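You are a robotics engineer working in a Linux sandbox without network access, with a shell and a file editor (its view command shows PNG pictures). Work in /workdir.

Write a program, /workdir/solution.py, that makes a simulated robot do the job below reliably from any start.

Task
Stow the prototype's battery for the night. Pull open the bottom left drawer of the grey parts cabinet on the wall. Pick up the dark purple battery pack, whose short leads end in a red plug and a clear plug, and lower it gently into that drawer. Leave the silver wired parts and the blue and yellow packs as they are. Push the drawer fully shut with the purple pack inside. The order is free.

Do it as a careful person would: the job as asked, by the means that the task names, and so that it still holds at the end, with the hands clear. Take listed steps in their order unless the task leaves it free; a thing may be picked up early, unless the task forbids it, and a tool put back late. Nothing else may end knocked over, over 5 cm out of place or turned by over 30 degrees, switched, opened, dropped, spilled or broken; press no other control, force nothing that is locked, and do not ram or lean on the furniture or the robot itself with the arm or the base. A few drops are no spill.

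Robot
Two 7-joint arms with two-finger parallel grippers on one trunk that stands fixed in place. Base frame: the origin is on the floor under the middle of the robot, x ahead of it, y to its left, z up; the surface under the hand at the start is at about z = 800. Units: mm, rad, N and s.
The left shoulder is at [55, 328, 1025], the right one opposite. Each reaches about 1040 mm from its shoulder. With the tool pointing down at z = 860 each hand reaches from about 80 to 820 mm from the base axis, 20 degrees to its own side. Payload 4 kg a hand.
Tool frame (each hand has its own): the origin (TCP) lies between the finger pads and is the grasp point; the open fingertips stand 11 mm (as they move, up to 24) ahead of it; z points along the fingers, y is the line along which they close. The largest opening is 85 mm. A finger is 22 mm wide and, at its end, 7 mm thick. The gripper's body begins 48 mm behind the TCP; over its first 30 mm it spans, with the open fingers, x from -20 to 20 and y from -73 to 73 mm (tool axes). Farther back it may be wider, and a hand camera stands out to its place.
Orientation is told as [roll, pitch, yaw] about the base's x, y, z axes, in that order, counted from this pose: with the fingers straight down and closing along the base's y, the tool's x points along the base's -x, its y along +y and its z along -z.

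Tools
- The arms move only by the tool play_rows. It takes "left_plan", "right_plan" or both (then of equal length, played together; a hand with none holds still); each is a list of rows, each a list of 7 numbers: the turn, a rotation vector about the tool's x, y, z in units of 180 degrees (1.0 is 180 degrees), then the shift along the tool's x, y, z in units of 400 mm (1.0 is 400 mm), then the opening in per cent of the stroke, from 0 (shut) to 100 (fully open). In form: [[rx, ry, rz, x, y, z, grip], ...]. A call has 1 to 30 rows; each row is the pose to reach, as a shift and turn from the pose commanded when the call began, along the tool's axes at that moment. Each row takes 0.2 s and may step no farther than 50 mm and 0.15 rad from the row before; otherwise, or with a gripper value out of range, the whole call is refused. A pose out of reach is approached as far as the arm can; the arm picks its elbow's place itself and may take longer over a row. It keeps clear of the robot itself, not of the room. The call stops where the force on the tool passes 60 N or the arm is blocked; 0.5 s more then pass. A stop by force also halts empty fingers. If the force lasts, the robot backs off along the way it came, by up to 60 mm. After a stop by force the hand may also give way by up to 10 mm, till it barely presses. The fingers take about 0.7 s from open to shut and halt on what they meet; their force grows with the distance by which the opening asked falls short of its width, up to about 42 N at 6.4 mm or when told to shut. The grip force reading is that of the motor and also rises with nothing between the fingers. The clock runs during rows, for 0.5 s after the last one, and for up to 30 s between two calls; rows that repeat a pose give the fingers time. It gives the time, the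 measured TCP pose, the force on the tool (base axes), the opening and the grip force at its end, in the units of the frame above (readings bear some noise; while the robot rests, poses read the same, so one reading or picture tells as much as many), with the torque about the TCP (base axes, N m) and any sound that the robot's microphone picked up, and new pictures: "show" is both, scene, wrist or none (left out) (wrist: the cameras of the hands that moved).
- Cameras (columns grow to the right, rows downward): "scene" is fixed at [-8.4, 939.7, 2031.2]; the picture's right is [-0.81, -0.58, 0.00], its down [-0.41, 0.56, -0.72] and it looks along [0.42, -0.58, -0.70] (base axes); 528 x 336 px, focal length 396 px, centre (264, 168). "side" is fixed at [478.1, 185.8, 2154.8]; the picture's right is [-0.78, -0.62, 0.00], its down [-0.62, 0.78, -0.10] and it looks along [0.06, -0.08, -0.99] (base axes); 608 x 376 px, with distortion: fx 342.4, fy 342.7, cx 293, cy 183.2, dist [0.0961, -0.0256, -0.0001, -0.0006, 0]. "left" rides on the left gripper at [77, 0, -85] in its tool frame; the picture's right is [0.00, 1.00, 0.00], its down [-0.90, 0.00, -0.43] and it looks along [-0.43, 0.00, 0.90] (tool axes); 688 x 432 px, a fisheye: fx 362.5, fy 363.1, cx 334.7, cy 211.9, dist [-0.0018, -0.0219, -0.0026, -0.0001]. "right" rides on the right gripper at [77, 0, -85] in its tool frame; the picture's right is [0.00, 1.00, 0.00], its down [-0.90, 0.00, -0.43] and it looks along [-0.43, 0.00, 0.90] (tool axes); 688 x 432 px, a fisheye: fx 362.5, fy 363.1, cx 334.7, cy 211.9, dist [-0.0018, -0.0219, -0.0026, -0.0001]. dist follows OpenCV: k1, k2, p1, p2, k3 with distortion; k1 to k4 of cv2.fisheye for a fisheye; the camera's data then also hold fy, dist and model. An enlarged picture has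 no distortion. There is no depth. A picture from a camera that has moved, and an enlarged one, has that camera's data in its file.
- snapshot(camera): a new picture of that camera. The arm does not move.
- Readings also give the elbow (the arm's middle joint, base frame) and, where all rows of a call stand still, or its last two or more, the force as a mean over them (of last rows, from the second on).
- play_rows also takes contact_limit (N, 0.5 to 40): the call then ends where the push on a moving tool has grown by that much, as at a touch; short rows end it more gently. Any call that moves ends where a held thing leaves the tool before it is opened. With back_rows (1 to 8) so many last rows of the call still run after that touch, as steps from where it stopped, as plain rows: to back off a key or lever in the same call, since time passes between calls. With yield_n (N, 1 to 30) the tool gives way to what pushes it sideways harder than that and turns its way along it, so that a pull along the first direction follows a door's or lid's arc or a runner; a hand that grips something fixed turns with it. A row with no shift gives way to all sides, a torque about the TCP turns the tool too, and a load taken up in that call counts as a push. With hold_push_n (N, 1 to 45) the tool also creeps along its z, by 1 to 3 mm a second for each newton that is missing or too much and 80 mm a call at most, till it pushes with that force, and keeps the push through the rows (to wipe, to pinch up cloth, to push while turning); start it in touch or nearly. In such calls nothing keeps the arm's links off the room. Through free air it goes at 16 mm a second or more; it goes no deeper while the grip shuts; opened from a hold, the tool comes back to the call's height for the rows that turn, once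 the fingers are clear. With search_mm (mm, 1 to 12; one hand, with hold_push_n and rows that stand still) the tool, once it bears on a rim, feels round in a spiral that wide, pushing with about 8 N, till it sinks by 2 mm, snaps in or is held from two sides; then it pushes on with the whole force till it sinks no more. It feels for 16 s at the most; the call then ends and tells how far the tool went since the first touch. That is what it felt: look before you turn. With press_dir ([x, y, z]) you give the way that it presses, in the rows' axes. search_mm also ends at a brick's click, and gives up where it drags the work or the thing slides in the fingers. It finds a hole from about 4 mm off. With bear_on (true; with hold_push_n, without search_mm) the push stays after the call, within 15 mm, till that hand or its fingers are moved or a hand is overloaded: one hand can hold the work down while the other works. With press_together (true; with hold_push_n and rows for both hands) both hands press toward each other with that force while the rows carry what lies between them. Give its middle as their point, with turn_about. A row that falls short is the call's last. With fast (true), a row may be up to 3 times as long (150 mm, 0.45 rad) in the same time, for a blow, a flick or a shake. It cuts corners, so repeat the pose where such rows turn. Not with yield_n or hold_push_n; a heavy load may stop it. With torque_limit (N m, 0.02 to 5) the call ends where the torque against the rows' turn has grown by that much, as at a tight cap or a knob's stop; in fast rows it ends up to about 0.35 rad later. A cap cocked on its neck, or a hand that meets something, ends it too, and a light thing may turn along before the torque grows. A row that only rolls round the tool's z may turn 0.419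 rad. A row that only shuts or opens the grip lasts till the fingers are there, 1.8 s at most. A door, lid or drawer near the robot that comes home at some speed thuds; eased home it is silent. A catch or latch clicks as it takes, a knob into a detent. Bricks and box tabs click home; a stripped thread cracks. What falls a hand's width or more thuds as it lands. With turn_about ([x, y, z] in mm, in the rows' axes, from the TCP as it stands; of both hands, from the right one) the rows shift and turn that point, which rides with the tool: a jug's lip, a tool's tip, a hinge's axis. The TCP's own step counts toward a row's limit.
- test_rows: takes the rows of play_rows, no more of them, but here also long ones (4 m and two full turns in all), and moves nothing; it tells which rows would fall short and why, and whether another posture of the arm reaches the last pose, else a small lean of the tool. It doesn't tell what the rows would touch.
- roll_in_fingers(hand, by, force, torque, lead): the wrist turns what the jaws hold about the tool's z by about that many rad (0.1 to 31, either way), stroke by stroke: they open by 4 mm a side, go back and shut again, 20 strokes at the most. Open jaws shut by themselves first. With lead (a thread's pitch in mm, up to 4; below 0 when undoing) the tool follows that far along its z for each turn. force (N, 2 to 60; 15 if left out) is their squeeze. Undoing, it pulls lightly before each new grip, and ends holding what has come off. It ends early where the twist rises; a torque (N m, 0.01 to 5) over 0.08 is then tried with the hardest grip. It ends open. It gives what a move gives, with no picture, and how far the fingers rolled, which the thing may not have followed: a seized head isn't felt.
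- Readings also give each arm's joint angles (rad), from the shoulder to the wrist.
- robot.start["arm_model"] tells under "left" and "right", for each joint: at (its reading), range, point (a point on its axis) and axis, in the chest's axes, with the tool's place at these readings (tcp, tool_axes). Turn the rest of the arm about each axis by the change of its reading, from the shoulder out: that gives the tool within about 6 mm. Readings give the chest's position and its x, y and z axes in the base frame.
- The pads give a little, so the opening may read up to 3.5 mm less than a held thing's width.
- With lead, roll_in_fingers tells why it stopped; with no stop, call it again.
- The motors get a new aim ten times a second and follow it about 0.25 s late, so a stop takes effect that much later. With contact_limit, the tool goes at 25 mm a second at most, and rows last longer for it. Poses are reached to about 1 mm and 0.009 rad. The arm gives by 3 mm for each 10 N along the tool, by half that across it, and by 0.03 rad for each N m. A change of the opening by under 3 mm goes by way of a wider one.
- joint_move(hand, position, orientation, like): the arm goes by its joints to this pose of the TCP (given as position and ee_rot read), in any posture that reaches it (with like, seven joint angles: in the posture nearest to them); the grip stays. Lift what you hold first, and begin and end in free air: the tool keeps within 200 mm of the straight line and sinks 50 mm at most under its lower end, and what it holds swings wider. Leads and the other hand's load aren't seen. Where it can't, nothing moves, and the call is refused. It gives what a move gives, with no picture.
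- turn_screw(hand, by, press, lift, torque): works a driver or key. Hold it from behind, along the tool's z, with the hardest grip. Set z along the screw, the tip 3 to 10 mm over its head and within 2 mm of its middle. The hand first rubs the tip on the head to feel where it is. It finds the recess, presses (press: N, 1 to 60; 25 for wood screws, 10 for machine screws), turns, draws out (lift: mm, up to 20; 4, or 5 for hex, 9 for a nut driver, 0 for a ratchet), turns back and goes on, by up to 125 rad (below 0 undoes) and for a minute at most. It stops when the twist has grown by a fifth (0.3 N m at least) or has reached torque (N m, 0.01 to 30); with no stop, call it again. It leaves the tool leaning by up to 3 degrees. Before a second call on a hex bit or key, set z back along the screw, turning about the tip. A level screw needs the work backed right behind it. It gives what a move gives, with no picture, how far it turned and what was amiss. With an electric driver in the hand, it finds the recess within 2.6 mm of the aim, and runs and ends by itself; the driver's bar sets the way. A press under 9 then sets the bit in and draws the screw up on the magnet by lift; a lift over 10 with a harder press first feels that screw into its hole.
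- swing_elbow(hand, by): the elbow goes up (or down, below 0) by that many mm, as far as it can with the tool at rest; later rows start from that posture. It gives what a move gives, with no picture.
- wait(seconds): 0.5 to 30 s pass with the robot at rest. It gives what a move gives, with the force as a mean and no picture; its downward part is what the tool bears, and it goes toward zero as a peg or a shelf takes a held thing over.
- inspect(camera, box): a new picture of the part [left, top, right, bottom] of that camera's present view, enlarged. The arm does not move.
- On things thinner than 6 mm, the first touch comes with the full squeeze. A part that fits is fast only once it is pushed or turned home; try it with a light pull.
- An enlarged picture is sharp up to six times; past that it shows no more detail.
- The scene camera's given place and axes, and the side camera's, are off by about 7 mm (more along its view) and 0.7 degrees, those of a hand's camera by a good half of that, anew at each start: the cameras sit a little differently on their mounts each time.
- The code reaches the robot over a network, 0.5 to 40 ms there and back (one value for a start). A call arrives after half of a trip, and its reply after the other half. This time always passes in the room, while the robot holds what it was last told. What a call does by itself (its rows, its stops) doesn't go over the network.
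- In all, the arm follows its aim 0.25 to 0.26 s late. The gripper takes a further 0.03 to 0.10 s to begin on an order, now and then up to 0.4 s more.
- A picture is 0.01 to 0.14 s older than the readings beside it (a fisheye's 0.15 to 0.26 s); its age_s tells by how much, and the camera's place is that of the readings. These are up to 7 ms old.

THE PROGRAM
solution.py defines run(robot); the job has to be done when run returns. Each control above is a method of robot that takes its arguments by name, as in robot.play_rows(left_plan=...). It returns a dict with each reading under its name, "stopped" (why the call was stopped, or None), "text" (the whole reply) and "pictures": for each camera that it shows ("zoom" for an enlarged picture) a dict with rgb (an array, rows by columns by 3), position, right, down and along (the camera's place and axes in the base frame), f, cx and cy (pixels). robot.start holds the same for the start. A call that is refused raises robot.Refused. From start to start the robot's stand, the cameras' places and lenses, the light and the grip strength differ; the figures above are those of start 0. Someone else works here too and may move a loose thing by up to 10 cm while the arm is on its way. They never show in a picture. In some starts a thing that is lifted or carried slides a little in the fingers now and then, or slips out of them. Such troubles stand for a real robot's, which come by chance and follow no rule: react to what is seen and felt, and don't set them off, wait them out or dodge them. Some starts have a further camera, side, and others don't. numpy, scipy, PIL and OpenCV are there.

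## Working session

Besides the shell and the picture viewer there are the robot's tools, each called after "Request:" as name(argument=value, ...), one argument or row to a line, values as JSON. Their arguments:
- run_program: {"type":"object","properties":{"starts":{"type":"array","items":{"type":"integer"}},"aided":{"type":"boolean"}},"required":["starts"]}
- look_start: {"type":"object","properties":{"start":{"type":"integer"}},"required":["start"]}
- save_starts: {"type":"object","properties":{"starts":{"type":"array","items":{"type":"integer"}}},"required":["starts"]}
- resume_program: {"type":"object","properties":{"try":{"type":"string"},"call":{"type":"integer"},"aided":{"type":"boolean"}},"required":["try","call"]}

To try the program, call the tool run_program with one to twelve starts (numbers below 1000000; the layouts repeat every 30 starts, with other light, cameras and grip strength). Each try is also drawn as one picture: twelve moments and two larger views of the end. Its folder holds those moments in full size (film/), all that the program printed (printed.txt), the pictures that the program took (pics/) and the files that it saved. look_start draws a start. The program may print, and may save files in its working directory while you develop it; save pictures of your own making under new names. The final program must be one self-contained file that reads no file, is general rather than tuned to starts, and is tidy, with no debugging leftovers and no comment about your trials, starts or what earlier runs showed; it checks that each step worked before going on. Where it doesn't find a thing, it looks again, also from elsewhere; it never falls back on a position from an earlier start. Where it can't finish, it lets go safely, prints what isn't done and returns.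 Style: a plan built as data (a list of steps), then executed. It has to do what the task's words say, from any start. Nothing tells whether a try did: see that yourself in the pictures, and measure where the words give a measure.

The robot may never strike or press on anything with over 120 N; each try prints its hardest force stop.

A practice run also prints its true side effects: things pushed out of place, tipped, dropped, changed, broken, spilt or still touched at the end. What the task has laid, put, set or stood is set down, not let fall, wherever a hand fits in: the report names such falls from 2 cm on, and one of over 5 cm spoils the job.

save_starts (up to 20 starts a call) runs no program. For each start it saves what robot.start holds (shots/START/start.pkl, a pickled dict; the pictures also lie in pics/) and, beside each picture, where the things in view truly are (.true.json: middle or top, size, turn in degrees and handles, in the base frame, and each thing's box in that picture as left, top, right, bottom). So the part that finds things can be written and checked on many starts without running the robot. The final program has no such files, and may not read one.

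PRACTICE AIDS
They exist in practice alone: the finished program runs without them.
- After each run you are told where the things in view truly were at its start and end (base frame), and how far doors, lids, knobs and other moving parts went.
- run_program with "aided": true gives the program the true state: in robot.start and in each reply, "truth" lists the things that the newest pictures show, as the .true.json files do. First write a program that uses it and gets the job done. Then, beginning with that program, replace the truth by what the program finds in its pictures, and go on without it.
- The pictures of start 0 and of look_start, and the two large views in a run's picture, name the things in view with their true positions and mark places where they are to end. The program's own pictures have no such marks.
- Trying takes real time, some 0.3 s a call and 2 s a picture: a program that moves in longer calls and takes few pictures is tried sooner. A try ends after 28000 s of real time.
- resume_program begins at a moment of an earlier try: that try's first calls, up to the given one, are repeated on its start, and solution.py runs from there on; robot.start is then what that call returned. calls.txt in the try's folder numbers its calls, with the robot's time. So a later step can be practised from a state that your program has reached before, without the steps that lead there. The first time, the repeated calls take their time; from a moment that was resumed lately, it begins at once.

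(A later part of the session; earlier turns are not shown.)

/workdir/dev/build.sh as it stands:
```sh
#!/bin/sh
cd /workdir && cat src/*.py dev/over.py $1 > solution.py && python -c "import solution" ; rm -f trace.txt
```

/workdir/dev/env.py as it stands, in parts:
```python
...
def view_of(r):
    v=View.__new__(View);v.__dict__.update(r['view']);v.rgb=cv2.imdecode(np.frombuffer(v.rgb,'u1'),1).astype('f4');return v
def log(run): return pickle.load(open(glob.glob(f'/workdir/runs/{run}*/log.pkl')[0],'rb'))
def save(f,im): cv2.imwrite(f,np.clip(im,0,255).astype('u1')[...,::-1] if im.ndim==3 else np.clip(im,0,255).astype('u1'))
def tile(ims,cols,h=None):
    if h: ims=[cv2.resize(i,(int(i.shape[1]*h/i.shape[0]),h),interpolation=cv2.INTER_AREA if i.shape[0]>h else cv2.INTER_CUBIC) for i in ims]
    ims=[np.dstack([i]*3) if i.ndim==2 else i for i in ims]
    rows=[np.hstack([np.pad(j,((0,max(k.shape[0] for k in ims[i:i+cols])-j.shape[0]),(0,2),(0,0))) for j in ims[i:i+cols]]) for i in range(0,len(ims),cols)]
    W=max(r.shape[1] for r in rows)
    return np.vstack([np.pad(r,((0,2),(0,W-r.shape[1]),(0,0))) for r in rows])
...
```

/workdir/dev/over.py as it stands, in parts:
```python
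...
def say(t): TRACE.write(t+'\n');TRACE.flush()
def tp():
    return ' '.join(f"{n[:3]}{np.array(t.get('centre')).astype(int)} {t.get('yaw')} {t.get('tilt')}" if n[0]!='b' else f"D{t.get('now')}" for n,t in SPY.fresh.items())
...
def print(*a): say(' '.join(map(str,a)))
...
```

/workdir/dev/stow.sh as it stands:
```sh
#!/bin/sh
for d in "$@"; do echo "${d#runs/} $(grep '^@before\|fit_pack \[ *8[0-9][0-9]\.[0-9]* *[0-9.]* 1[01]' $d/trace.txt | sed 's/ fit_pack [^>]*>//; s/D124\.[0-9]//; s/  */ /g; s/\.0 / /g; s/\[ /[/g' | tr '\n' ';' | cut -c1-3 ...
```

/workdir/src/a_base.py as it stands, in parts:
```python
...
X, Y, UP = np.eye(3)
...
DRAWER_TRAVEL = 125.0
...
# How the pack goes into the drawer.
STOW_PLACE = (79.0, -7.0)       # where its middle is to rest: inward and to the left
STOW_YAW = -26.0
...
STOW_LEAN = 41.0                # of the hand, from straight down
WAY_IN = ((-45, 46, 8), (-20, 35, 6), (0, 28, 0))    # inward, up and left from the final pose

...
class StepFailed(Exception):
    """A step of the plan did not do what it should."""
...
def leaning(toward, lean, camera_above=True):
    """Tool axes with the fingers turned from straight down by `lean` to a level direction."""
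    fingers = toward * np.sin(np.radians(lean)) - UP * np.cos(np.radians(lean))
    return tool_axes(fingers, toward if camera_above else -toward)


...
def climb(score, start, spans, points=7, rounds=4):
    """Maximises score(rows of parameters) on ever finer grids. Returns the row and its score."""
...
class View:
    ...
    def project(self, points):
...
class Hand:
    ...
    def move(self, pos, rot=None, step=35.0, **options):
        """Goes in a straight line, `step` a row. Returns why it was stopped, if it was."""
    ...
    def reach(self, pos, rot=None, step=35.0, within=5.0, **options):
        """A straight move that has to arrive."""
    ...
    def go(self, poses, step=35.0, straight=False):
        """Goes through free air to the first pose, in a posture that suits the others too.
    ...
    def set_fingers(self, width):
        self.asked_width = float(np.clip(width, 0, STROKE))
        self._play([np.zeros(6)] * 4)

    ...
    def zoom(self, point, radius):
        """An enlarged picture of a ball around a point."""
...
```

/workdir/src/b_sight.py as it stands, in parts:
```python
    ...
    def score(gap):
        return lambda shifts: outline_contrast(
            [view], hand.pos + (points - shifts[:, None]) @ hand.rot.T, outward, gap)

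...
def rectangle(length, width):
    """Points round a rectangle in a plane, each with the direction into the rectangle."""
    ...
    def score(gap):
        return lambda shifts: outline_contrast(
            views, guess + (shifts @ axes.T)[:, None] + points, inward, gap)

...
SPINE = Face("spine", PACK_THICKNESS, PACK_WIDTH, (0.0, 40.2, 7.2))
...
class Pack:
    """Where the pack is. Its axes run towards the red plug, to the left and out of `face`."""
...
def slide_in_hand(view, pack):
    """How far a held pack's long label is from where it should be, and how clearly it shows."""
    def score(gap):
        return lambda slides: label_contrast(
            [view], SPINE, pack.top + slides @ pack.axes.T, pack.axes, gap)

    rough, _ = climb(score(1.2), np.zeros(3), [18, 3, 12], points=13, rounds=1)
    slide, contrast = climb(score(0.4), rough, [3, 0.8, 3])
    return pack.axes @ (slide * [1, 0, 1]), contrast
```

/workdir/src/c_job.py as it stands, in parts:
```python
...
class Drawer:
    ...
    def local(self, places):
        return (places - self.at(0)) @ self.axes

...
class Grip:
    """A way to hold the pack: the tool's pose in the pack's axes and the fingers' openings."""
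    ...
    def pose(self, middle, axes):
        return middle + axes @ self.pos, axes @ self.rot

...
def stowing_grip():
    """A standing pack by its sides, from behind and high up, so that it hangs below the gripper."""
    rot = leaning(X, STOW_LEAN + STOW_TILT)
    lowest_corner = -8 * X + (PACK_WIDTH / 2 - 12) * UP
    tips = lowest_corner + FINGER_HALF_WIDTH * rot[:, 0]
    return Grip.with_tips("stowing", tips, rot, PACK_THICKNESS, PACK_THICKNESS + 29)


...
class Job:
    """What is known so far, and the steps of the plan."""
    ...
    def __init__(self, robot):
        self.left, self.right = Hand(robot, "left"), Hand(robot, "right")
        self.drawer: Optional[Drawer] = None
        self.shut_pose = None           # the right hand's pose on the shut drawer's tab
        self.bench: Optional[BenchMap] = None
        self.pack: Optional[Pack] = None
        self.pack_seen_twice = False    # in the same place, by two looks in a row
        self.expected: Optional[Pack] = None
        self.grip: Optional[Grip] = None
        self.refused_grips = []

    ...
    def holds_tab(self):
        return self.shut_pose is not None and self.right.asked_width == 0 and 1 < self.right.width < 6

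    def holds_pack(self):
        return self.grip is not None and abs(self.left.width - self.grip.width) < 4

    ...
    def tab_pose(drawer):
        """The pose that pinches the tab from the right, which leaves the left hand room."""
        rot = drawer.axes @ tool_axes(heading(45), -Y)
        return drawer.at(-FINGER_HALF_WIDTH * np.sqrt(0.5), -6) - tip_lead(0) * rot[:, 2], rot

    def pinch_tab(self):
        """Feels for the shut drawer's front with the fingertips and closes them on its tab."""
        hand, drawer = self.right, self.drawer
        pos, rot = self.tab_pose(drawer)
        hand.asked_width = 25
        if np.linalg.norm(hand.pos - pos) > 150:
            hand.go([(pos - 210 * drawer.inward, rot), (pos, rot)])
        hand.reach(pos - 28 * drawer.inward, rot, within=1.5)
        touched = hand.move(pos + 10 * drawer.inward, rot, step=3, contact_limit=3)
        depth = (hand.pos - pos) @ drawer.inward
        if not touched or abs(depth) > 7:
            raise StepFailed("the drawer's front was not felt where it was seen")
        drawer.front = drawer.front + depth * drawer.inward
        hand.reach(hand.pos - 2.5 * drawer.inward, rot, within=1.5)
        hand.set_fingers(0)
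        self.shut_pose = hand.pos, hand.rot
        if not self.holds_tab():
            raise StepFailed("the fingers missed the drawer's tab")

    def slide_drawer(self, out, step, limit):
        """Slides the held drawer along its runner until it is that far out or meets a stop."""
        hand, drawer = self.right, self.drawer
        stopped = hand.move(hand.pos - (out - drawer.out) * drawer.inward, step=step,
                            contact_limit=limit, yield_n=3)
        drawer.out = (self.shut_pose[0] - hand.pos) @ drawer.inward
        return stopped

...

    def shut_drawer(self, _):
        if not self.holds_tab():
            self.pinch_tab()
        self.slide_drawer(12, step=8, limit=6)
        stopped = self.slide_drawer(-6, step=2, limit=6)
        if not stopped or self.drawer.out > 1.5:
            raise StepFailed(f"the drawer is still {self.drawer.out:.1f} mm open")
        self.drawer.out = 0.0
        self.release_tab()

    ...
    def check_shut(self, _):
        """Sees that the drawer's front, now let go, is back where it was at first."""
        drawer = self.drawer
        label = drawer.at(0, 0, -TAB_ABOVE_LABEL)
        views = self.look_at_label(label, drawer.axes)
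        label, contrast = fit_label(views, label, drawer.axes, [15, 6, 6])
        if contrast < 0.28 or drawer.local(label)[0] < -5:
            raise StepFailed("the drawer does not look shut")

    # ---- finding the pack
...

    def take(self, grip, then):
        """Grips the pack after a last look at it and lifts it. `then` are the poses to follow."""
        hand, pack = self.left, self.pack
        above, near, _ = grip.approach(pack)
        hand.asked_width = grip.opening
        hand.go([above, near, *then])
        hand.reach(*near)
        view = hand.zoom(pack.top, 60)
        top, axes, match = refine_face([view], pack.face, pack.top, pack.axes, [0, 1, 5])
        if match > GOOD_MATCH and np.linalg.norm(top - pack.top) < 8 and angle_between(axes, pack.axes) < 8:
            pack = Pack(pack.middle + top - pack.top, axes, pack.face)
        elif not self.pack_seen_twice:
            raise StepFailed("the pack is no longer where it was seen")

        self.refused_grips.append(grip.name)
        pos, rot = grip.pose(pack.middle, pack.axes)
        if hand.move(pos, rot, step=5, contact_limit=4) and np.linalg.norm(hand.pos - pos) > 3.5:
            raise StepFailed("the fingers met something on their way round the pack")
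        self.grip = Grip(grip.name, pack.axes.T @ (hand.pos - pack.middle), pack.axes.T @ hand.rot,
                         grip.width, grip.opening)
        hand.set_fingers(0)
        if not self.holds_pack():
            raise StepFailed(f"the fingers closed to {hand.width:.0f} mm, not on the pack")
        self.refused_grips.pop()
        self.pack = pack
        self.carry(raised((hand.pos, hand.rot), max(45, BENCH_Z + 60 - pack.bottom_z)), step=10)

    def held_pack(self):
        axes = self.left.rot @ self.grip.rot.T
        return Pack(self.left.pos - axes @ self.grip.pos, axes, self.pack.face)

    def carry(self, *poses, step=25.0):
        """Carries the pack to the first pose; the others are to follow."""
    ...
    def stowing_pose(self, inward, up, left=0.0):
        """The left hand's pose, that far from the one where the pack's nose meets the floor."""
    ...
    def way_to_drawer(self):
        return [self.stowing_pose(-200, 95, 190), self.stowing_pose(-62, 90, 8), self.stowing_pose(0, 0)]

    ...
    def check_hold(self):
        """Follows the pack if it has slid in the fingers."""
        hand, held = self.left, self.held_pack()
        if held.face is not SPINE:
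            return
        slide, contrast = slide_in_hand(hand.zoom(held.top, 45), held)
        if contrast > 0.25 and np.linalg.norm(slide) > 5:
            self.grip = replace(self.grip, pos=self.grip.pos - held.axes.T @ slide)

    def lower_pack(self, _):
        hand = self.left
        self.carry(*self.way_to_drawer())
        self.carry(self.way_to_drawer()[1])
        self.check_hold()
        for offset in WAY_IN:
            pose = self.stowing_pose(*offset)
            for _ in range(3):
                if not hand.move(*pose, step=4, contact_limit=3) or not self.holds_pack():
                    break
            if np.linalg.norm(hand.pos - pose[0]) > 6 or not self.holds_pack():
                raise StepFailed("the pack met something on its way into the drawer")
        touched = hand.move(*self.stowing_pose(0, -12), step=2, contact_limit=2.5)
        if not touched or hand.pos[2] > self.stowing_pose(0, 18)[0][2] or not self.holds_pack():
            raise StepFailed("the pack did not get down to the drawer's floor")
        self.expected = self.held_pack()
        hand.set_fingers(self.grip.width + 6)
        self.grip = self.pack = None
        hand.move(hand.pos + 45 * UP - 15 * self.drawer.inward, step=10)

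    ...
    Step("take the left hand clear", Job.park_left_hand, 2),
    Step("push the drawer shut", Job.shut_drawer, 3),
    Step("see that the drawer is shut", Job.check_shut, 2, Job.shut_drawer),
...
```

```bash
cd /workdir; dev/stow.sh runs/029*
```

```text
029_start27 @before z1123.9 pur[842 64 1093] -26 90 cle[783 100 1111] -26 50 red[897 42 1100] 138 110 [1072.0, 1115.0]; spine[830.2 65.3 1087.2] -22 t0 m0.53 | pur[835 65 1086] -22 90 cle[771 97 1086] -23 64 red[896 43 1092] 175 104;
029_start32  None m0.00 | pur[475 359 810] 69 3;@before z1126 pur[841 65 1095] -27 90 cle[783 101 1117] -26 46 red[899 43 1094] 90 108 [1072.0, 1118.0]; spine[835.6 65.9 1087. ] -27.3 t0 m0.52 | pur[836 67 1086] -28 90 cle[776 106 1086] -29 64 red[895 40 1093] 166 103;
Could not lower the pack into the drawer: the left hand was stopped in row 13 (left hand): the held thing left the tool.
Could not see how the pack stands: the pack does not stand ready to be taken to the open drawer.
029_start33 @before z1122.3 pur[842 67 1095] -26 90 cle[783 103 1113] -26 49 red[897 41 1103] 141 110 [1073.0, 1116.0]; spine[837.4 72.9 1087.9] -25.7 t0 m0.45 | pur[837 72 1086] -26 90 cle[775 109 1086] -26 65 red[896 45 1092] 170 104;
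029_start34 @before z1128.5 pur[836 67 1096] -27 91 cle[779 103 1120] -26 44 red[894 43 1076] -25 82 [1072.0, 1120.0]; spine[838.8 65.1 1088.6] -23.4 t0 m0.36 | pur[836 67 1086] -24 89 cle[773 101 1086] -26 64 red[896 42 1092] 168 103;
029_start35 @before z1124.6 pur[844 66 1093] -27 91 cle[785 104 1111] -27 50 red[897 41 1104] 142 117 [1072.0, 1114.0]; spine[830.7 67. 1086.3] -25.2 t0 m0.49 | pur[834 68 1086] -26 90 cle[772 104 1086] -27 64 red[894 43 1094] 165 105;
029_start36 @before z1124.7 pur[842 64 1093] -27 91 cle[783 101 1112] -26 50 red[899 43 1103] 100 120 [1072.0, 1115.0]; spine[834.8 68.9 1086.4] -28.7 t0 m0.50 | pur[839 69 1086] -29 90 cle[779 108 1086] -29 64 red[896 40 1097] 161 106;
Could not see how the pack stands: the pack does not stand ready to be taken to the open drawer.
029_start37 @before z1123 pur[839 64 1094] -27 91 cle[781 100 1113] -26 49 red[898 42 1100] 107 114 [1072.0, 1116.0]; spine[838.4 65.3 1088.2] -29.3 t0 m0.49 | pur[837 67 1086] -30 90 cle[779 108 1086] -31 64 red[896 40 1097] 163 108;
029_start38 @before z1123.9 pur[841 63 1093] -27 91 cle[783 101 1112] -26 50 red[900 43 1093] 90 110 [1072.0, 1115.0]; spine[834.7 63.9 1087.6] -25.8 t0 m0.48 | pur[836 66 1086] -26 90 cle[775 103 1086] -27 64 red[896 40 1093] 163 103;
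029_start39 @before z1125.5 pur[840 64 1093] -27 90 cle[782 101 1112] -27 49 red[898 42 1100] 106 115 [1072.0, 1115.0];
Could not pick the pack up: the left hand was stopped in row 8 (left hand): the held thing left the tool.
029_start40 @before z1123.9 pur[844 66 1093] -26 90 cle[784 102 1112] -27 50 red[897 42 1105] 137 115 [1072.0, 1115.0]; spine[839. 72. 1087.9] -27 t0 m0.38 | pur[838 69 1086] -28 90 cle[777 107 1086] -28 64 red[896 41 1093] 163 103;
Could not stand the pack on a clear patch: the left hand was stopped in row 7 (left hand): the held thing left the tool.
029_start41 @before z1124.2 pur[844 65 1093] -27 90 cle[785 101 1111] -26 50 red[900 43 1103] 95 122 [1072.0, 1114.0]; spine[840.1 70.8 1087.8] -25.7 t0 m0.45 | pur[839 69 1086] -27 90 cle[778 106 1086] -27 65 red[896 42 1096] 154 107;
029_start42 @before z1122.6 pur[842 65 1093] -27 90 cle[783 101 1112] -26 49 red[898 42 1105] 122 120 [1072.0, 1115.0]; spine[833.6 51.1 1087.8] -20.7 t0 m0.40 | pur[834 54 1086] -22 90 cle[771 87 1086] -23 64 red[895 38 1100] 180 111;
Could not lower the pack into the drawer: the pack did not get down to the drawer's floor.
```

```bash
cd /workdir && f(){ sed 's/ q\[.*\] el[0-9.]*//; s/  */ /g; s/\[ /[/g' | cut -c1-175; }; echo 42; grep -B14 -A12 "did not get down" runs/029_start42/trace.txt | f; echo 36; grep -B26 "does not stand ready" runs/029_start36/trace.txt | grep -v "\] r\|joint_move" | f; echo 39; grep -A8 "lies inside" runs/029_start39/trace.txt | grep fit | f
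```

```text
42
 [76] l [367. 327.5 948.8] w45.3 F[0.2 0.4 1. ] 
 [77] l [368.5 323.7 871.8] w45.3 F[0. 0.3 1.3] 
 last look spine[344.6 296.7 814. ] -128.2 t0 m0.43 | D124.8 pur[345 296 814] -129.0 89 cle[394 348 814] -130.0 64 red[306 246 823] 60.0 106
 [79] l [357.4 315.2 839. ] w45.3 F[-1. -0.1 0.5] 
 [80] l [357.5 315.2 839.2] w16.2 F[0.2 0.6 0.5] 
 [81] l [357.5 316.1 898. ] w16.2 F[-0.7 0.2 -0.4] 
== [81] 168.8s lower the pack into the drawer
 [83] l [625.7 258.6 1222.2] w16.2 F[0.1 -0.2 -0.1] 
 [84] l [764.5 79.6 1212.4] w16.2 F[0.3 -0.2 -0.8] 
 held spine[778.5 74. 1182.4] -26.4 t15 -> slide [0.5 -0.3 -15.7] c0.35 | D124.8 pur[779 72 1182] -27.0 91 cle[720 109 1201] -26.0 49 red[836 45 1170] 46.0 90 [1160.0, 1204.0]
 [86] l [779. 80. 1188.6] w16.2 F[-0.1 0. -0.1] 
 [87] l [803.5 77. 1176.2] w16.2 F[0.9 -1.2 -0.6] 
 [88] l [824.8 71.8 1169.5] w16.2 F[-1.3 0.3 -0.2] 
 [89] l [825.2 70.5 1128.7] w16.2 F[-0.3 0.2 -0.7] 
Could not lower the pack into the drawer: the pack did not get down to the drawer's floor.
== [89] 188.4s free the left hand
 [90] l [794.5 71.6 1215.5] w16.2 F[0.1 -0.4 0.2] 
 [91] l [626.1 268.5 1215.8] w16.2 F[0. -0.2 -1.4] 
 [93] l [363.3 318.2 904.3] w16.2 F[-0.1 0.1 0. ] 
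 [94] l [359.9 320.2 849.4] w16.2 F[-0.7 -0.1 -1.5] 
 [95] l [359.6 320.1 843.9] w16.2 F[0.7 0.3 0.8] STOP
 [96] l [359.6 320.1 843.9] w44.9 F[-0.8 0.2 -0.3] 
 [97] l [369.8 332.3 880.3] w44.9 F[-0.1 -0.1 -0.1] 
 [98] l [370.1 332.5 910. ] w44.9 F[0.6 0. 0. ] 
 [99] l [370.2 333.8 961.1] w44.9 F[0.4 -0.3 0. ] 
== [99] 212.5s find the purple pack
 [101] l [402.3 258.5 937.5] w84.6 F[0.6 0.1 0.2] 
36
 [50] l [371.7 332.5 878.2] w63.3 F[0.1 0. -0.7] 
 [51] l [372. 332.9 840.3] w63.3 F[0.4 -0.9 -0.8] 
 [52] l [372. 332.4 832.5] w63.3 F[-0.8 0.7 0.7] STOP
 [53] l [372. 332.4 832.5] w84.6 F[0.3 -0.1 -0.4] 
 [54] l [382.9 324.7 872.6] w84.6 F[-0.3 -0.4 0.6] 
 [55] l [383.5 325.4 929.5] w84.6 F[-0.3 -0.9 -0.8] 
== [55] 108.8s pull the drawer open
 drawer [881. 74.9 1104.4] -0.23 125.1
== [66] 140.6s see how the pack stands
 [67] l [383.3 323.9 1029.7] w84.6 F[0.4 1. 0.3] 
 [69] l [416.9 311. 948.9] w84.6 F[0.3 0.1 0.3] 
 [71] l [363.3 347.8 948.2] w84.6 F[0.1 0.4 -0.4] 
 [73] l [311.2 384.6 948. ] w84.6 F[-0.3 0. 0. ] 
 fit_pack [360. 340. 814.] -> front[360.2 369. 809.6] -163.5 t0 m0.74 | D124.8 pur[360 367 810] -164.0 3 red[295 361 811] 86.0 81 cle[428 387 818] 133.0 83
Could not see how the pack stands: the pack does not stand ready to be taken to the open drawer.
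39
 fit_pack [835.7 75. 1094.8] -> spine[831.2 66.8 1086.8] -24.2 t0 m0.48 | D124.7 pur[836 66 1086] -25.0 90 cle[773 102 1086] -26.0 64 red[896 42 1093] 167.0 103
```

```bash
cd /workdir && for d in runs/029*; do echo "${d#runs/} $(awk '/stand the pack on a clear/{w=1} w&&/STOP/&&/w6[0-9]/{print $3,$4,$5,$6; w=0}' $d/trace.txt | tr '\n' ';') $(grep ' held ' $d/trace.txt | sed 's/.*slide//; s/|.*//; s/  */ /g' | tr '\n' ';')"; done; python - <<'E'
exec(open('dev/env.py').read())
ims=[]
for s in(42,34,41,36):
    L=log(f'029_start{s}');r=[r for r in L if r['tag']=='lower_pack'][0];ims.append(view_of(r).rgb)
save('view/a.png',tile(ims,4,400))
E
```

```text
029_start27 [352.1 277.8 834. ];  [-0.3 0.2 -0.7] c0.75 ;
029_start32 [362.2 286.5 831.5] w62.7;[361.8 287.3 835.1] w63.2;  [84] stopped: stopped in row 13 (left hand): the held thing left the tool; the commanded pose ;Could not lower the pack into the drawer: the left hand was stopped in row 13 (left hand): the held thing left the tool.; [-0.1 0.1 -3.2] c0.74 ;
029_start33 [366. 303. 828.5] w62.6;  [ 3.1 -1.5 0.5] c0.75 ;
029_start34 [362. 285.5 830.3] w62.9;  [ 2.2 -1.1 -5.9] c0.69 ;
029_start35 [374.5 333.4 835.3] w63.3;  [-0.9 0.5 0.2] c0.61 ;
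029_start36 [372. 332.4 832.5] w63.3;[372.1 332.9 833.2] w63.4;  [-0.6 0.3 -1.2] c0.60 ;
029_start37 [363.3 282.4 830.5] w62.8;  [ 2. -1. 1.9] c0.73 ;
029_start38 [374.7 332.8 833.4] w63.0;  [-0.2 0.1 0.4] c0.69 ;
029_start39 [356.3 287.5 834.2] w63.3;  [82] stopped: stopped in row 8 (left hand): the held thing left the tool; the commanded pose i;Could not pick the pack up: the left hand was stopped in row 8 (left hand): the held thing left the tool.; [-1.6 0.8 -1.2] c0.72 ;
029_start40 [357.6 281.8 828.7] w63.1;  [48] stopped: stopped in row 7 (left hand): the held thing left the tool; the commanded pose i;Could not stand the pack on a clear patch: the left hand was stopped in row 7 (left hand): the held thing left the tool.; [ 3.2 -1.5 1.5] c0.72 ;
029_start41 [355.3 287.3 831.1] w62.6;  [ 2.4 -1.2 0.4] c0.76 ;
029_start42 [352.7 286.5 836.6] w63.6;  [ 0.5 -0.3 -15.7] c0.35 ; [ 0.5 -0.3 1.1] c0.73 ;
```

View /workdir/view/a.png

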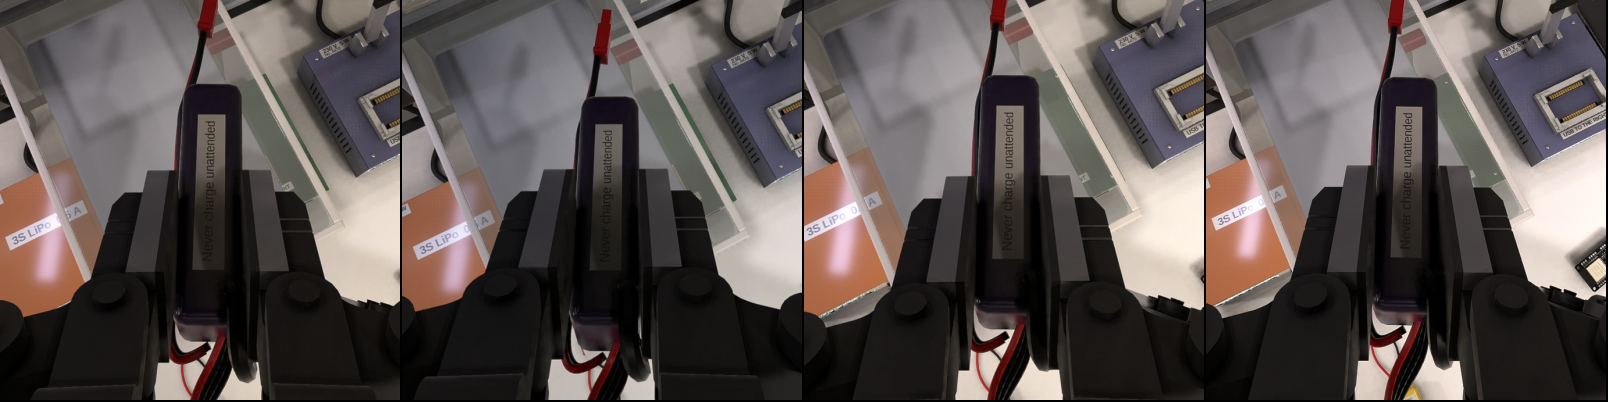

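```bash
cd /workdir && python - <<'E'
b=open('src/b_sight.py').read()
b=b.replace('''    rough, _ = climb(score(1.2), np.zeros(3), [18, 3, 12], points=13, rounds=1)
    slide, contrast = climb(score(0.4), rough, [3, 0.8, 3])''','''    rough, _ = climb(score(0.8), np.zeros(3), [18, 3, 12], points=25, rounds=1)
    slide, contrast = climb(score(0.4), rough, [2, 0.5, 2])''')
open('src/b_sight.py','w').write(b)
E
cat > dev/t10.py <<'E'
exec(open('/workdir/dev/env.py').read())
import os
for d in sorted(glob.glob('/workdir/runs/02[89]*')):
    L=log(os.path.basename(d));out=[]
    for r in L:
        if r['tag']=='lower_pack' and r['args'] and r['args'][1]==45:
            axes=r['rot']@stowing_grip().rot.T
            if '028' in d: axes=r['rot']@leaning(X,57).T
            p=Pack(r['args'][0]-14*axes[:,2],axes,SPINE);t=time.time()
            s,c=slide_in_hand(view_of(r),p);k=r['truth']['purple battery pack']
            pitch=np.degrees(np.arcsin((k['foot_top_z'][1]-k['foot_top_z'][0])/68.9))-24
            out.append(f"{(s@axes)[[0,2]].round(0)} c{c:.2f} true{((np.array(k['centre'])-p.middle)@axes)[[0,2]].round(0)} p{pitch:.0f}")
    print(d[-11:],'; '.join(out),round(time.time()-t,2))
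E
python dev/t10.py
```

```text
028_start30 [-1.  3.] c0.76 true[ 3. -1.] p14; [ -1. -10.] c0.65 true[ 0. -8.] p25; [ 1. -8.] c0.75 true[ 1. -4.] p21; [ 0. -1.] c0.75 true[ 4. -3.] p17; [-0. -7.] c0.74 true[ 0. -4.] p19 0.18
028_start31 [-9. 15.] c0.46 true[-1. -2.] p23; [ 3. -1.] c0.75 true[ 3. -3.] p16; [-6. 14.] c0.42 true[ 0. -3.] p17; [ 4. -6.] c0.73 true[ 1. -3.] p21; [ 4. -4.] c0.74 true[ 3. -4.] p19; [ 4. -6.] c0.74 true[ 2. -5.] p19 0.18
029_start27 [-0. -1.] c0.75 true[ 3. -0.] p15 0.24
029_start32 [ 1. -3.] c0.74 true[ 1. -2.] p18 0.26
029_start33 [3. 2.] c0.75 true[ 3. -1.] p15 0.18
029_start34 [ 4. -5.] c0.71 true[-0. -4.] p21 0.16
029_start35 [-1. -0.] c0.60 true[ 2. -0.] p16 0.16
029_start36 [-0. -2.] c0.65 true[ 3. -1.] p15 0.16
029_start37 [2. 2.] c0.73 true[ 1. -0.] p16 0.17
029_start38 [-1.  1.] c0.65 true[ 1. -1.] p15 0.17
029_start39 [-1. -2.] c0.72 true[ 1. -1.] p15 0.16
029_start40 [3. 2.] c0.72 true[4. 0.] p16 0.16
029_start41 [2. 1.] c0.76 true[ 4. -1.] p16 0.16
029_start42 [0. 1.] c0.27 true[ 1. -0.] p16; [0. 1.] c0.73 true[ 1. -1.] p16 0.16
```

```bash
cd /workdir && cat > dev/t11.py <<'E'
exec(open('/workdir/dev/env.py').read())
ims=[]
for run,i in(('029_start42',0),('029_start42',1),('028_start31',0),('028_start31',2)):
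    r=[r for r in log(run) if r['tag']=='lower_pack' and r['args'] and r['args'][1]==45][i]
    axes=r['rot']@(leaning(X,57) if '028' in run else stowing_grip().rot).T
    v=view_of(r);top=r['args'][0]
    pts=top+rectangle(*SPINE.label[1:])[0]@axes[:,:2].T
    im=np.ascontiguousarray(np.clip(v.rgb*1.8,0,255))
    for u in v.project(pts): cv2.circle(im,tuple(np.round(u).astype(int)),2,(0,255,0),-1)
    ims.append(im[100:560,230:480])
save('view/a.png',tile(ims,4,600))
E
python dev/t11.py
```

```text
(no output)
```

View /workdir/view/a.png

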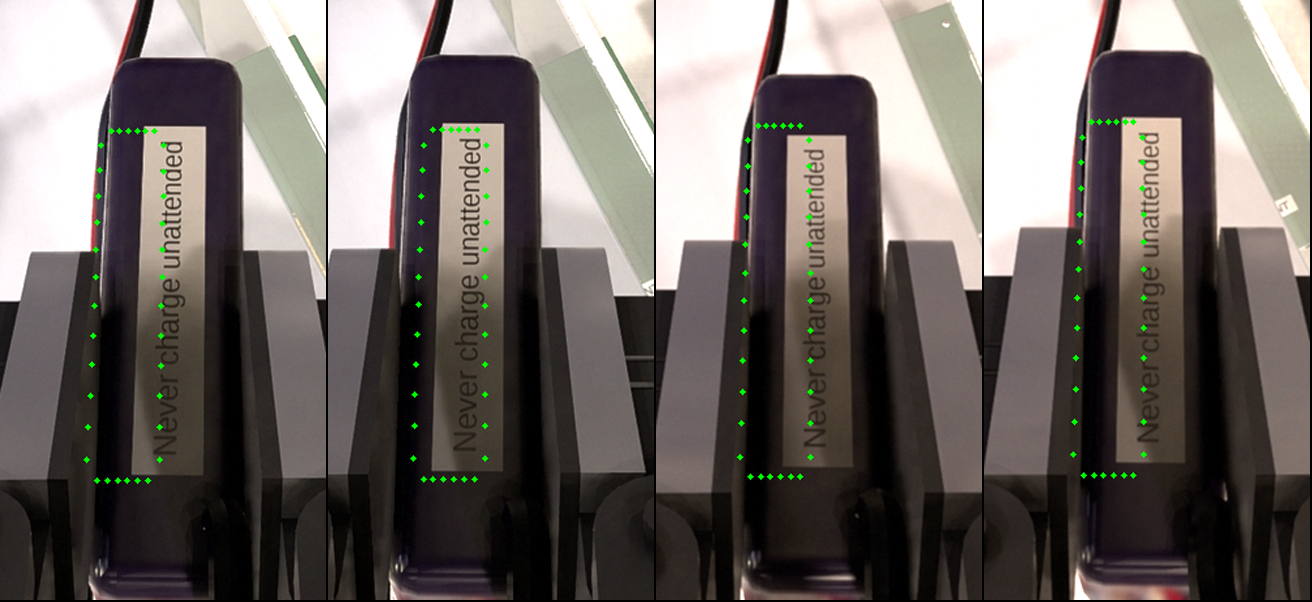

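```bash
cd /workdir && python - <<'E'
a=open('src/a_base.py').read();b=open('src/b_sight.py').read();c=open('src/c_job.py').read()
def rep(s,old,new,n=1):
    assert s.count(old)==n,(old,s.count(old))
    return s.replace(old,new)
b=rep(b,"[18, 3, 12], points=25","[18, 8, 12], points=25")
c=rep(c,"if contrast > 0.25 and np.linalg.norm(slide) > 5:","if contrast > 0.5 and np.linalg.norm(slide) > 5:")
c=rep(c,'''        self.grip = Grip(grip.name, pack.axes.T @ (hand.pos - pack.middle), pack.axes.T @ hand.rot,
                         grip.width, grip.opening)
''','''        offset, closing = hand.pos - pack.middle, hand.rot[:, 1]
        offset -= (offset @ closing) * closing    # the fingers centre the pack between them
        self.grip = replace(grip, pos=pack.axes.T @ offset, rot=pack.axes.T @ hand.rot)
''')
c=rep(c,"self.stowing_pose(0, -12), step=2","self.stowing_pose(0, -20), step=2")
a=rep(a,"STOW_PLACE = (79.0, -7.0)","STOW_PLACE = (78.5, -6.5)")
a=rep(a,"(0, 28, 0))","(-2.5, 28, 0))")
open('src/a_base.py','w').write(a);open('src/b_sight.py','w').write(b);open('src/c_job.py','w').write(c)
E
python dev/t10.py; grep -h -A1 "last look spine" runs/029*/trace.txt | grep -v '^--' | sed 's/ q\[.*//; s/ cle.*//; s/  */ /g' | paste - - | cut -c1-170 | head -8
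```

```text
028_start30 [-1.  3.] c0.76 true[ 3. -1.] p14; [ -1. -10.] c0.65 true[ 0. -8.] p25; [ 1. -8.] c0.75 true[ 1. -4.] p21; [ 0. -1.] c0.75 true[ 4. -3.] p17; [-0. -7.] c0.74 true[ 0. -4.] p19 0.2
028_start31 [ 2. -7.] c0.71 true[-1. -2.] p23; [ 3. -1.] c0.75 true[ 3. -3.] p16; [ 1. -1.] c0.73 true[ 0. -3.] p17; [ 4. -6.] c0.73 true[ 1. -3.] p21; [ 4. -4.] c0.74 true[ 3. -4.] p19; [ 4. -6.] c0.74 true[ 2. -5.] p19 0.2
029_start27 [-0. -1.] c0.75 true[ 3. -0.] p15 0.26
029_start32 [ 1. -3.] c0.74 true[ 1. -2.] p18 0.18
029_start33 [3. 2.] c0.75 true[ 3. -1.] p15 0.17
029_start34 [ 4. -5.] c0.71 true[-0. -4.] p21 0.17
029_start35 [-1. -0.] c0.60 true[ 2. -0.] p16 0.17
029_start36 [-0. -2.] c0.65 true[ 3. -1.] p15 0.18
029_start37 [2. 2.] c0.73 true[ 1. -0.] p16 0.18
029_start38 [-1.  1.] c0.65 true[ 1. -1.] p15 0.17
029_start39 [-1. -2.] c0.72 true[ 1. -1.] p15 0.17
029_start40 [3. 2.] c0.72 true[4. 0.] p16 0.18
029_start41 [2. 1.] c0.76 true[ 4. -1.] p16 0.18
029_start42 [1. 0.] c0.73 true[ 1. -0.] p16; [0. 1.] c0.73 true[ 1. -1.] p16 0.17
 last look spine[338.1 287.5 814. ] -119.2 t0 m0.62 | D124.8 pur[338 286 814] -119.0 90	 [79] l [349.2 306.9 839.4] w45.0 F[0.2 0.2 0.5]
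 last look spine[349.4 294.5 814. ] -124.9 t0 m0.45 | D124.8 pur[350 294 814] -125.0 90	 [80] l [361.2 311.7 839.6] w44.9 F[ 0. -0.1 0.2]
 last look spine[352.6 294.4 814. ] -128.9 t0 m0.43 | D124.8 pur[353 293 814] -129.0 90	 [189] l [367.7 311.6 838.1] w45.5 F[-0.4 -0.3 -0.1]
 last look spine[352.9 313.5 814. ] -124.7 t0 m0.57 | D124.8 pur[351 313 814] -125.0 90	 [81] l [366.1 332.2 835.6] w44.7 F[-0.2 0.6 0.1]
 last look spine[347.4 295.4 814.7] -125.3 t0 m0.53 | D124.8 pur[347 296 814] -125.0 90	 [80] l [360.2 313.3 839.8] w45.0 F[ 0.6 -0.6 0.1]
 last look spine[363.4 343.2 814. ] -121.5 t0 m0.61 | D124.8 pur[364 342 814] -122.0 90	 [82] l [375.7 358.8 840.9] w44.8 F[0.2 0. 0.1]
 last look spine[360.9 344.4 815. ] -128.8 t0 m0.59 | D124.7 pur[360 341 814] -129.0 90	 [102] l [374.5 361.2 839.6] w45.2 F[0. 0. 0.2]
 last look spine[350. 291.5 814.3] -125.1 t0 m0.51 | D124.8 pur[350 292 814] -125.0 89	 [80] l [360.5 309.4 838.7] w45.4 F[ 0.5 -0.3 0.1]
```

```bash
cd /workdir && python - <<'E'
c=open('src/c_job.py').read()
def rep(s,old,new,n=1):
    assert s.count(old)==n,(old,s.count(old))
    return s.replace(old,new)
c=rep(c,"        self.shut_pose = None           # the right hand's pose on the shut drawer's tab\n","        self.pinch_place = None         # where the right hand is when it holds the shut drawer\n")
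c=rep(c,"return self.shut_pose is not None and self.right.asked_width == 0 and 1 < self.right.width < 6","return self.right.asked_width == 0 and 1 < self.right.width < 6")
c=rep(c,c[c.index("    def pinch_tab"):c.index("    def slide_drawer")],'''    def pinch_tab(self):
        """Feels for the drawer's front, which eases it shut, and closes the fingers on its tab."""
        hand, drawer = self.right, self.drawer
        pos, rot = self.tab_pose(drawer)
        hand.asked_width = 25
        if np.linalg.norm(hand.pos - pos) > 150:
            hand.go([(pos - 210 * drawer.inward, rot), (pos, rot)])
        hand.reach(pos - 28 * drawer.inward, rot, within=1.5)
        pos = pos + drawer.out * drawer.inward
        touched = hand.move(pos + 10 * drawer.inward, rot, step=3, contact_limit=3)
        depth = (hand.pos - pos) @ drawer.inward
        if not touched or abs(depth) > 7:
            raise StepFailed("the drawer's front was not felt where it was seen")
        drawer.front, drawer.out = drawer.front + depth * drawer.inward, 0.0
        hand.reach(hand.pos - 2.5 * drawer.inward, rot, within=1.5)
        hand.set_fingers(0)
        self.pinch_place = hand.pos
        if not self.holds_tab():
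            raise StepFailed("the fingers missed the drawer's tab")

''')
c=rep(c,"self.shut_pose[0]","self.pinch_place",2)
c=rep(c,'''    def shut_drawer(self, _):
        if not self.holds_tab():
            self.pinch_tab()
        self.slide_drawer(12, step=8, limit=6)
        stopped = self.slide_drawer(-6, step=2, limit=6)
''','''    def shut_drawer(self, failures):
        if not self.holds_tab():
            self.pinch_tab()
        elif failures:
            self.slide_drawer(min(self.drawer.out + 30, DRAWER_TRAVEL - 5), step=8, limit=12)
        self.slide_drawer(12, step=8, limit=6 + 3 * failures)
        stopped = self.slide_drawer(-6, step=2, limit=6 + 3 * failures)
''')
c=rep(c,'''        if contrast < 0.28 or drawer.local(label)[0] < -5:
            raise''','''        if contrast < 0.28 or drawer.local(label)[0] < -5:
            drawer.out = 20.0
            raise''')
c=rep(c,'''        hand.reach(*near)
        view = hand.zoom(pack.top, 60)''','''        self.feel_way(grip, near, step=20, limit=8)
        view = hand.zoom(pack.top, 60)''')
c=rep(c,'''        self.refused_grips.append(grip.name)
        pos, rot = grip.pose(pack.middle, pack.axes)
        if hand.move(pos, rot, step=5, contact_limit=4) and np.linalg.norm(hand.pos - pos) > 3.5:
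            raise StepFailed("the fingers met something on their way round the pack")
''','''        self.feel_way(grip, grip.pose(pack.middle, pack.axes), step=5, limit=4)
''')
c=rep(c,'''        if not self.holds_pack():
            raise StepFailed(f"the fingers closed to {hand.width:.0f} mm, not on the pack")
        self.refused_grips.pop()
''','''        if not self.holds_pack():
            self.failed_grips.append(grip.name)
            raise StepFailed(f"the fingers closed to {hand.width:.0f} mm, not on the pack")
''')
c=rep(c,'''    def take(self, grip, then):''','''    def feel_way(self, grip, pose, step, limit):
        """Moves the open hand towards the pack, but not against anything."""
        self.left.move(*pose, step, contact_limit=limit)
        if np.linalg.norm(self.left.pos - pose[0]) > 4:
            self.failed_grips.append(grip.name)
            raise StepFailed("the fingers were held up on their way to the pack")

    def take(self, grip, then):''')
c=c.replace("refused_grips","failed_grips")
c=rep(c,"Job.shut_drawer, 3)","Job.shut_drawer, 4)")
open('src/c_job.py','w').write(c)
E
cat > dev/scen_out.py <<'E'

# scenario: the clear plug is let down outside the left wall
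STOW_YAW=-42.;STOW_PLACE=(72.,4.);WAY_IN=((-45,55,8),(-20,45,6),(0,40,0))
_lp=Job.lower_pack
def lower_pack(job,n):
    h=job.left;job.carry(*job.way_to_drawer()[:2]);job.carry(job.way_to_drawer()[1])
    for o in WAY_IN: h.move(*job.stowing_pose(*o),step=4,contact_limit=3)
    h.move(*job.stowing_pose(0,-20),step=2,contact_limit=2.5)
    job.expected=job.held_pack();h.set_fingers(22);job.grip=job.pack=None;h.move(h.pos+45*UP-15*X,step=10)
PLAN=[replace(s,action=lower_pack) if s.action is _lp else s for s in PLAN]
_sd=Job.slide_drawer
def slide_drawer(job,out,step,limit):
    r=_sd(job,out,step,limit);SPY.snapshot(camera='right');say(f'@slide to {out} -> {job.drawer.out:.1f} F{job.right.force} {tp()}');return r
Job.slide_drawer=slide_drawer
E
dev/build.sh dev/scen_out.py
```

```text
(no output)
```

Request:
run_program(
  starts=[33,41],
  aided=true,
)

```text
start 33: the program did not end by itself; ended at 193 s after 94 calls; force stops 0; side effects: the physics blew up; wally+ is still touched; frame hub is still touched; frame ring is still touched; battery was dropped, not set down; picture: runs/030_start33/film.png
truly, at the start (base frame, mm): bottom left parts cabinet drawer middle [955.0, 76.0, 1089.0], slid to 0.0 (shut 0.0, open 125.0); purple battery pack middle [619.0, 605.0, 843.0], turned -88.0 degrees; bottom left parts cabinet drawer inside top [956.0, 76.0, 1072.0], turned -90.0 degrees; parts dish middle [600.0, -295.0, 821.0], turned -90.0 degrees; bare spare frame middle [534.0, -130.0, 801.0], turned -20.0 degrees; red battery plug middle [608.0, 541.0, 846.0], turned 162.0 degrees; blue spare pack middle [620.0, 205.0, 808.0], turned 0.0 degrees
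truly, parts that move: bottom left parts cabinet drawer slides from 0 (shut) to 125 (open) mm: 0 at the start, 0 to 124.8 on the way, 4.4 at the end; parts scale tare button slides from 0 (shut) to 2 (open) mm: -0 at the start, -0 to -0 on the way, -0 at the end; programmer start key slides from 0 (shut) to 2 (open) mm: -0 at the start, -0 to -0 on the way, -0 at the end; programmer press arm turns from 0 (shut) to 100 (open) degrees: 100 at the start, 100 to 100 on the way, 100 at the end; third third parts cabinet drawer slides from 0 (shut) to 125 (open) mm: 0 at the start, 0 to 0 on the way, 0 at the end; bottom third parts cabinet drawer slides from 0 (shut) to 125 (open) mm: 0 at the start, 0 to 0 on the way, 0 at the end; third right parts cabinet drawer slides from 0 (shut) to 125 (open) mm: 0 at the start, 0 to 0 on the way, 0 at the end; sensor tester start key slides from 0 (shut) to 2 (open) mm: -0 at the start, -0 to -0 on the way, -0 at the end

start 41: the program ran to its end; ended at 246 s after 119 calls; force stops 0; side effects: none; picture: runs/030_start41/film.png
truly, at the start (base frame, mm): bottom left parts cabinet drawer middle [955.0, 76.0, 1089.0], slid to 0.0 (shut 0.0, open 125.0); purple battery pack middle [619.0, 605.0, 843.0], turned -88.0 degrees; bottom left parts cabinet drawer inside top [956.0, 76.0, 1072.0], turned -90.0 degrees; parts dish middle [600.0, -295.0, 821.0], turned -90.0 degrees; bare spare frame middle [534.0, -130.0, 801.0], turned -20.0 degrees; red battery plug middle [608.0, 541.0, 846.0], turned 162.0 degrees; blue spare pack middle [620.0, 205.0, 808.0], turned 0.0 degrees
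truly, at the end (base frame, mm): bottom left parts cabinet drawer middle [955.0, 76.0, 1089.0], slid to 0.0 (shut 0.0, open 125.0); purple battery pack middle [954.0, 66.0, 1086.0], turned -31.0 degrees; parts dish middle [600.0, -295.0, 821.0], turned -90.0 degrees; bare spare frame middle [534.0, -130.0, 801.0], turned -20.0 degrees; blue spare pack middle [620.0, 205.0, 808.0], turned 0.0 degrees
truly, parts that move: bottom left parts cabinet drawer slides from 0 (shut) to 125 (open) mm: 0 at the start, 0 to 124.8 on the way, 0 at the end; parts scale tare button slides from 0 (shut) to 2 (open) mm: -0 at the start, -0 to -0 on the way, -0 at the end; programmer start key slides from 0 (shut) to 2 (open) mm: -0 at the start, -0 to -0 on the way, -0 at the end; programmer press arm turns from 0 (shut) to 100 (open) degrees: 100 at the start, 100 to 100 on the way, 100 at the end; third third parts cabinet drawer slides from 0 (shut) to 125 (open) mm: 0 at the start, 0 to 0 on the way, 0 at the end; bottom third parts cabinet drawer slides from 0 (shut) to 125 (open) mm: 0 at the start, 0 to 0 on the way, 0 at the end; third right parts cabinet drawer slides from 0 (shut) to 125 (open) mm: 0 at the start, 0 to 0 on the way, 0 at the end; bottom right parts cabinet drawer slides from 0 (shut) to 125 (open) mm: 0 at the start, 0 to 0 on the way, 0 at the end
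```

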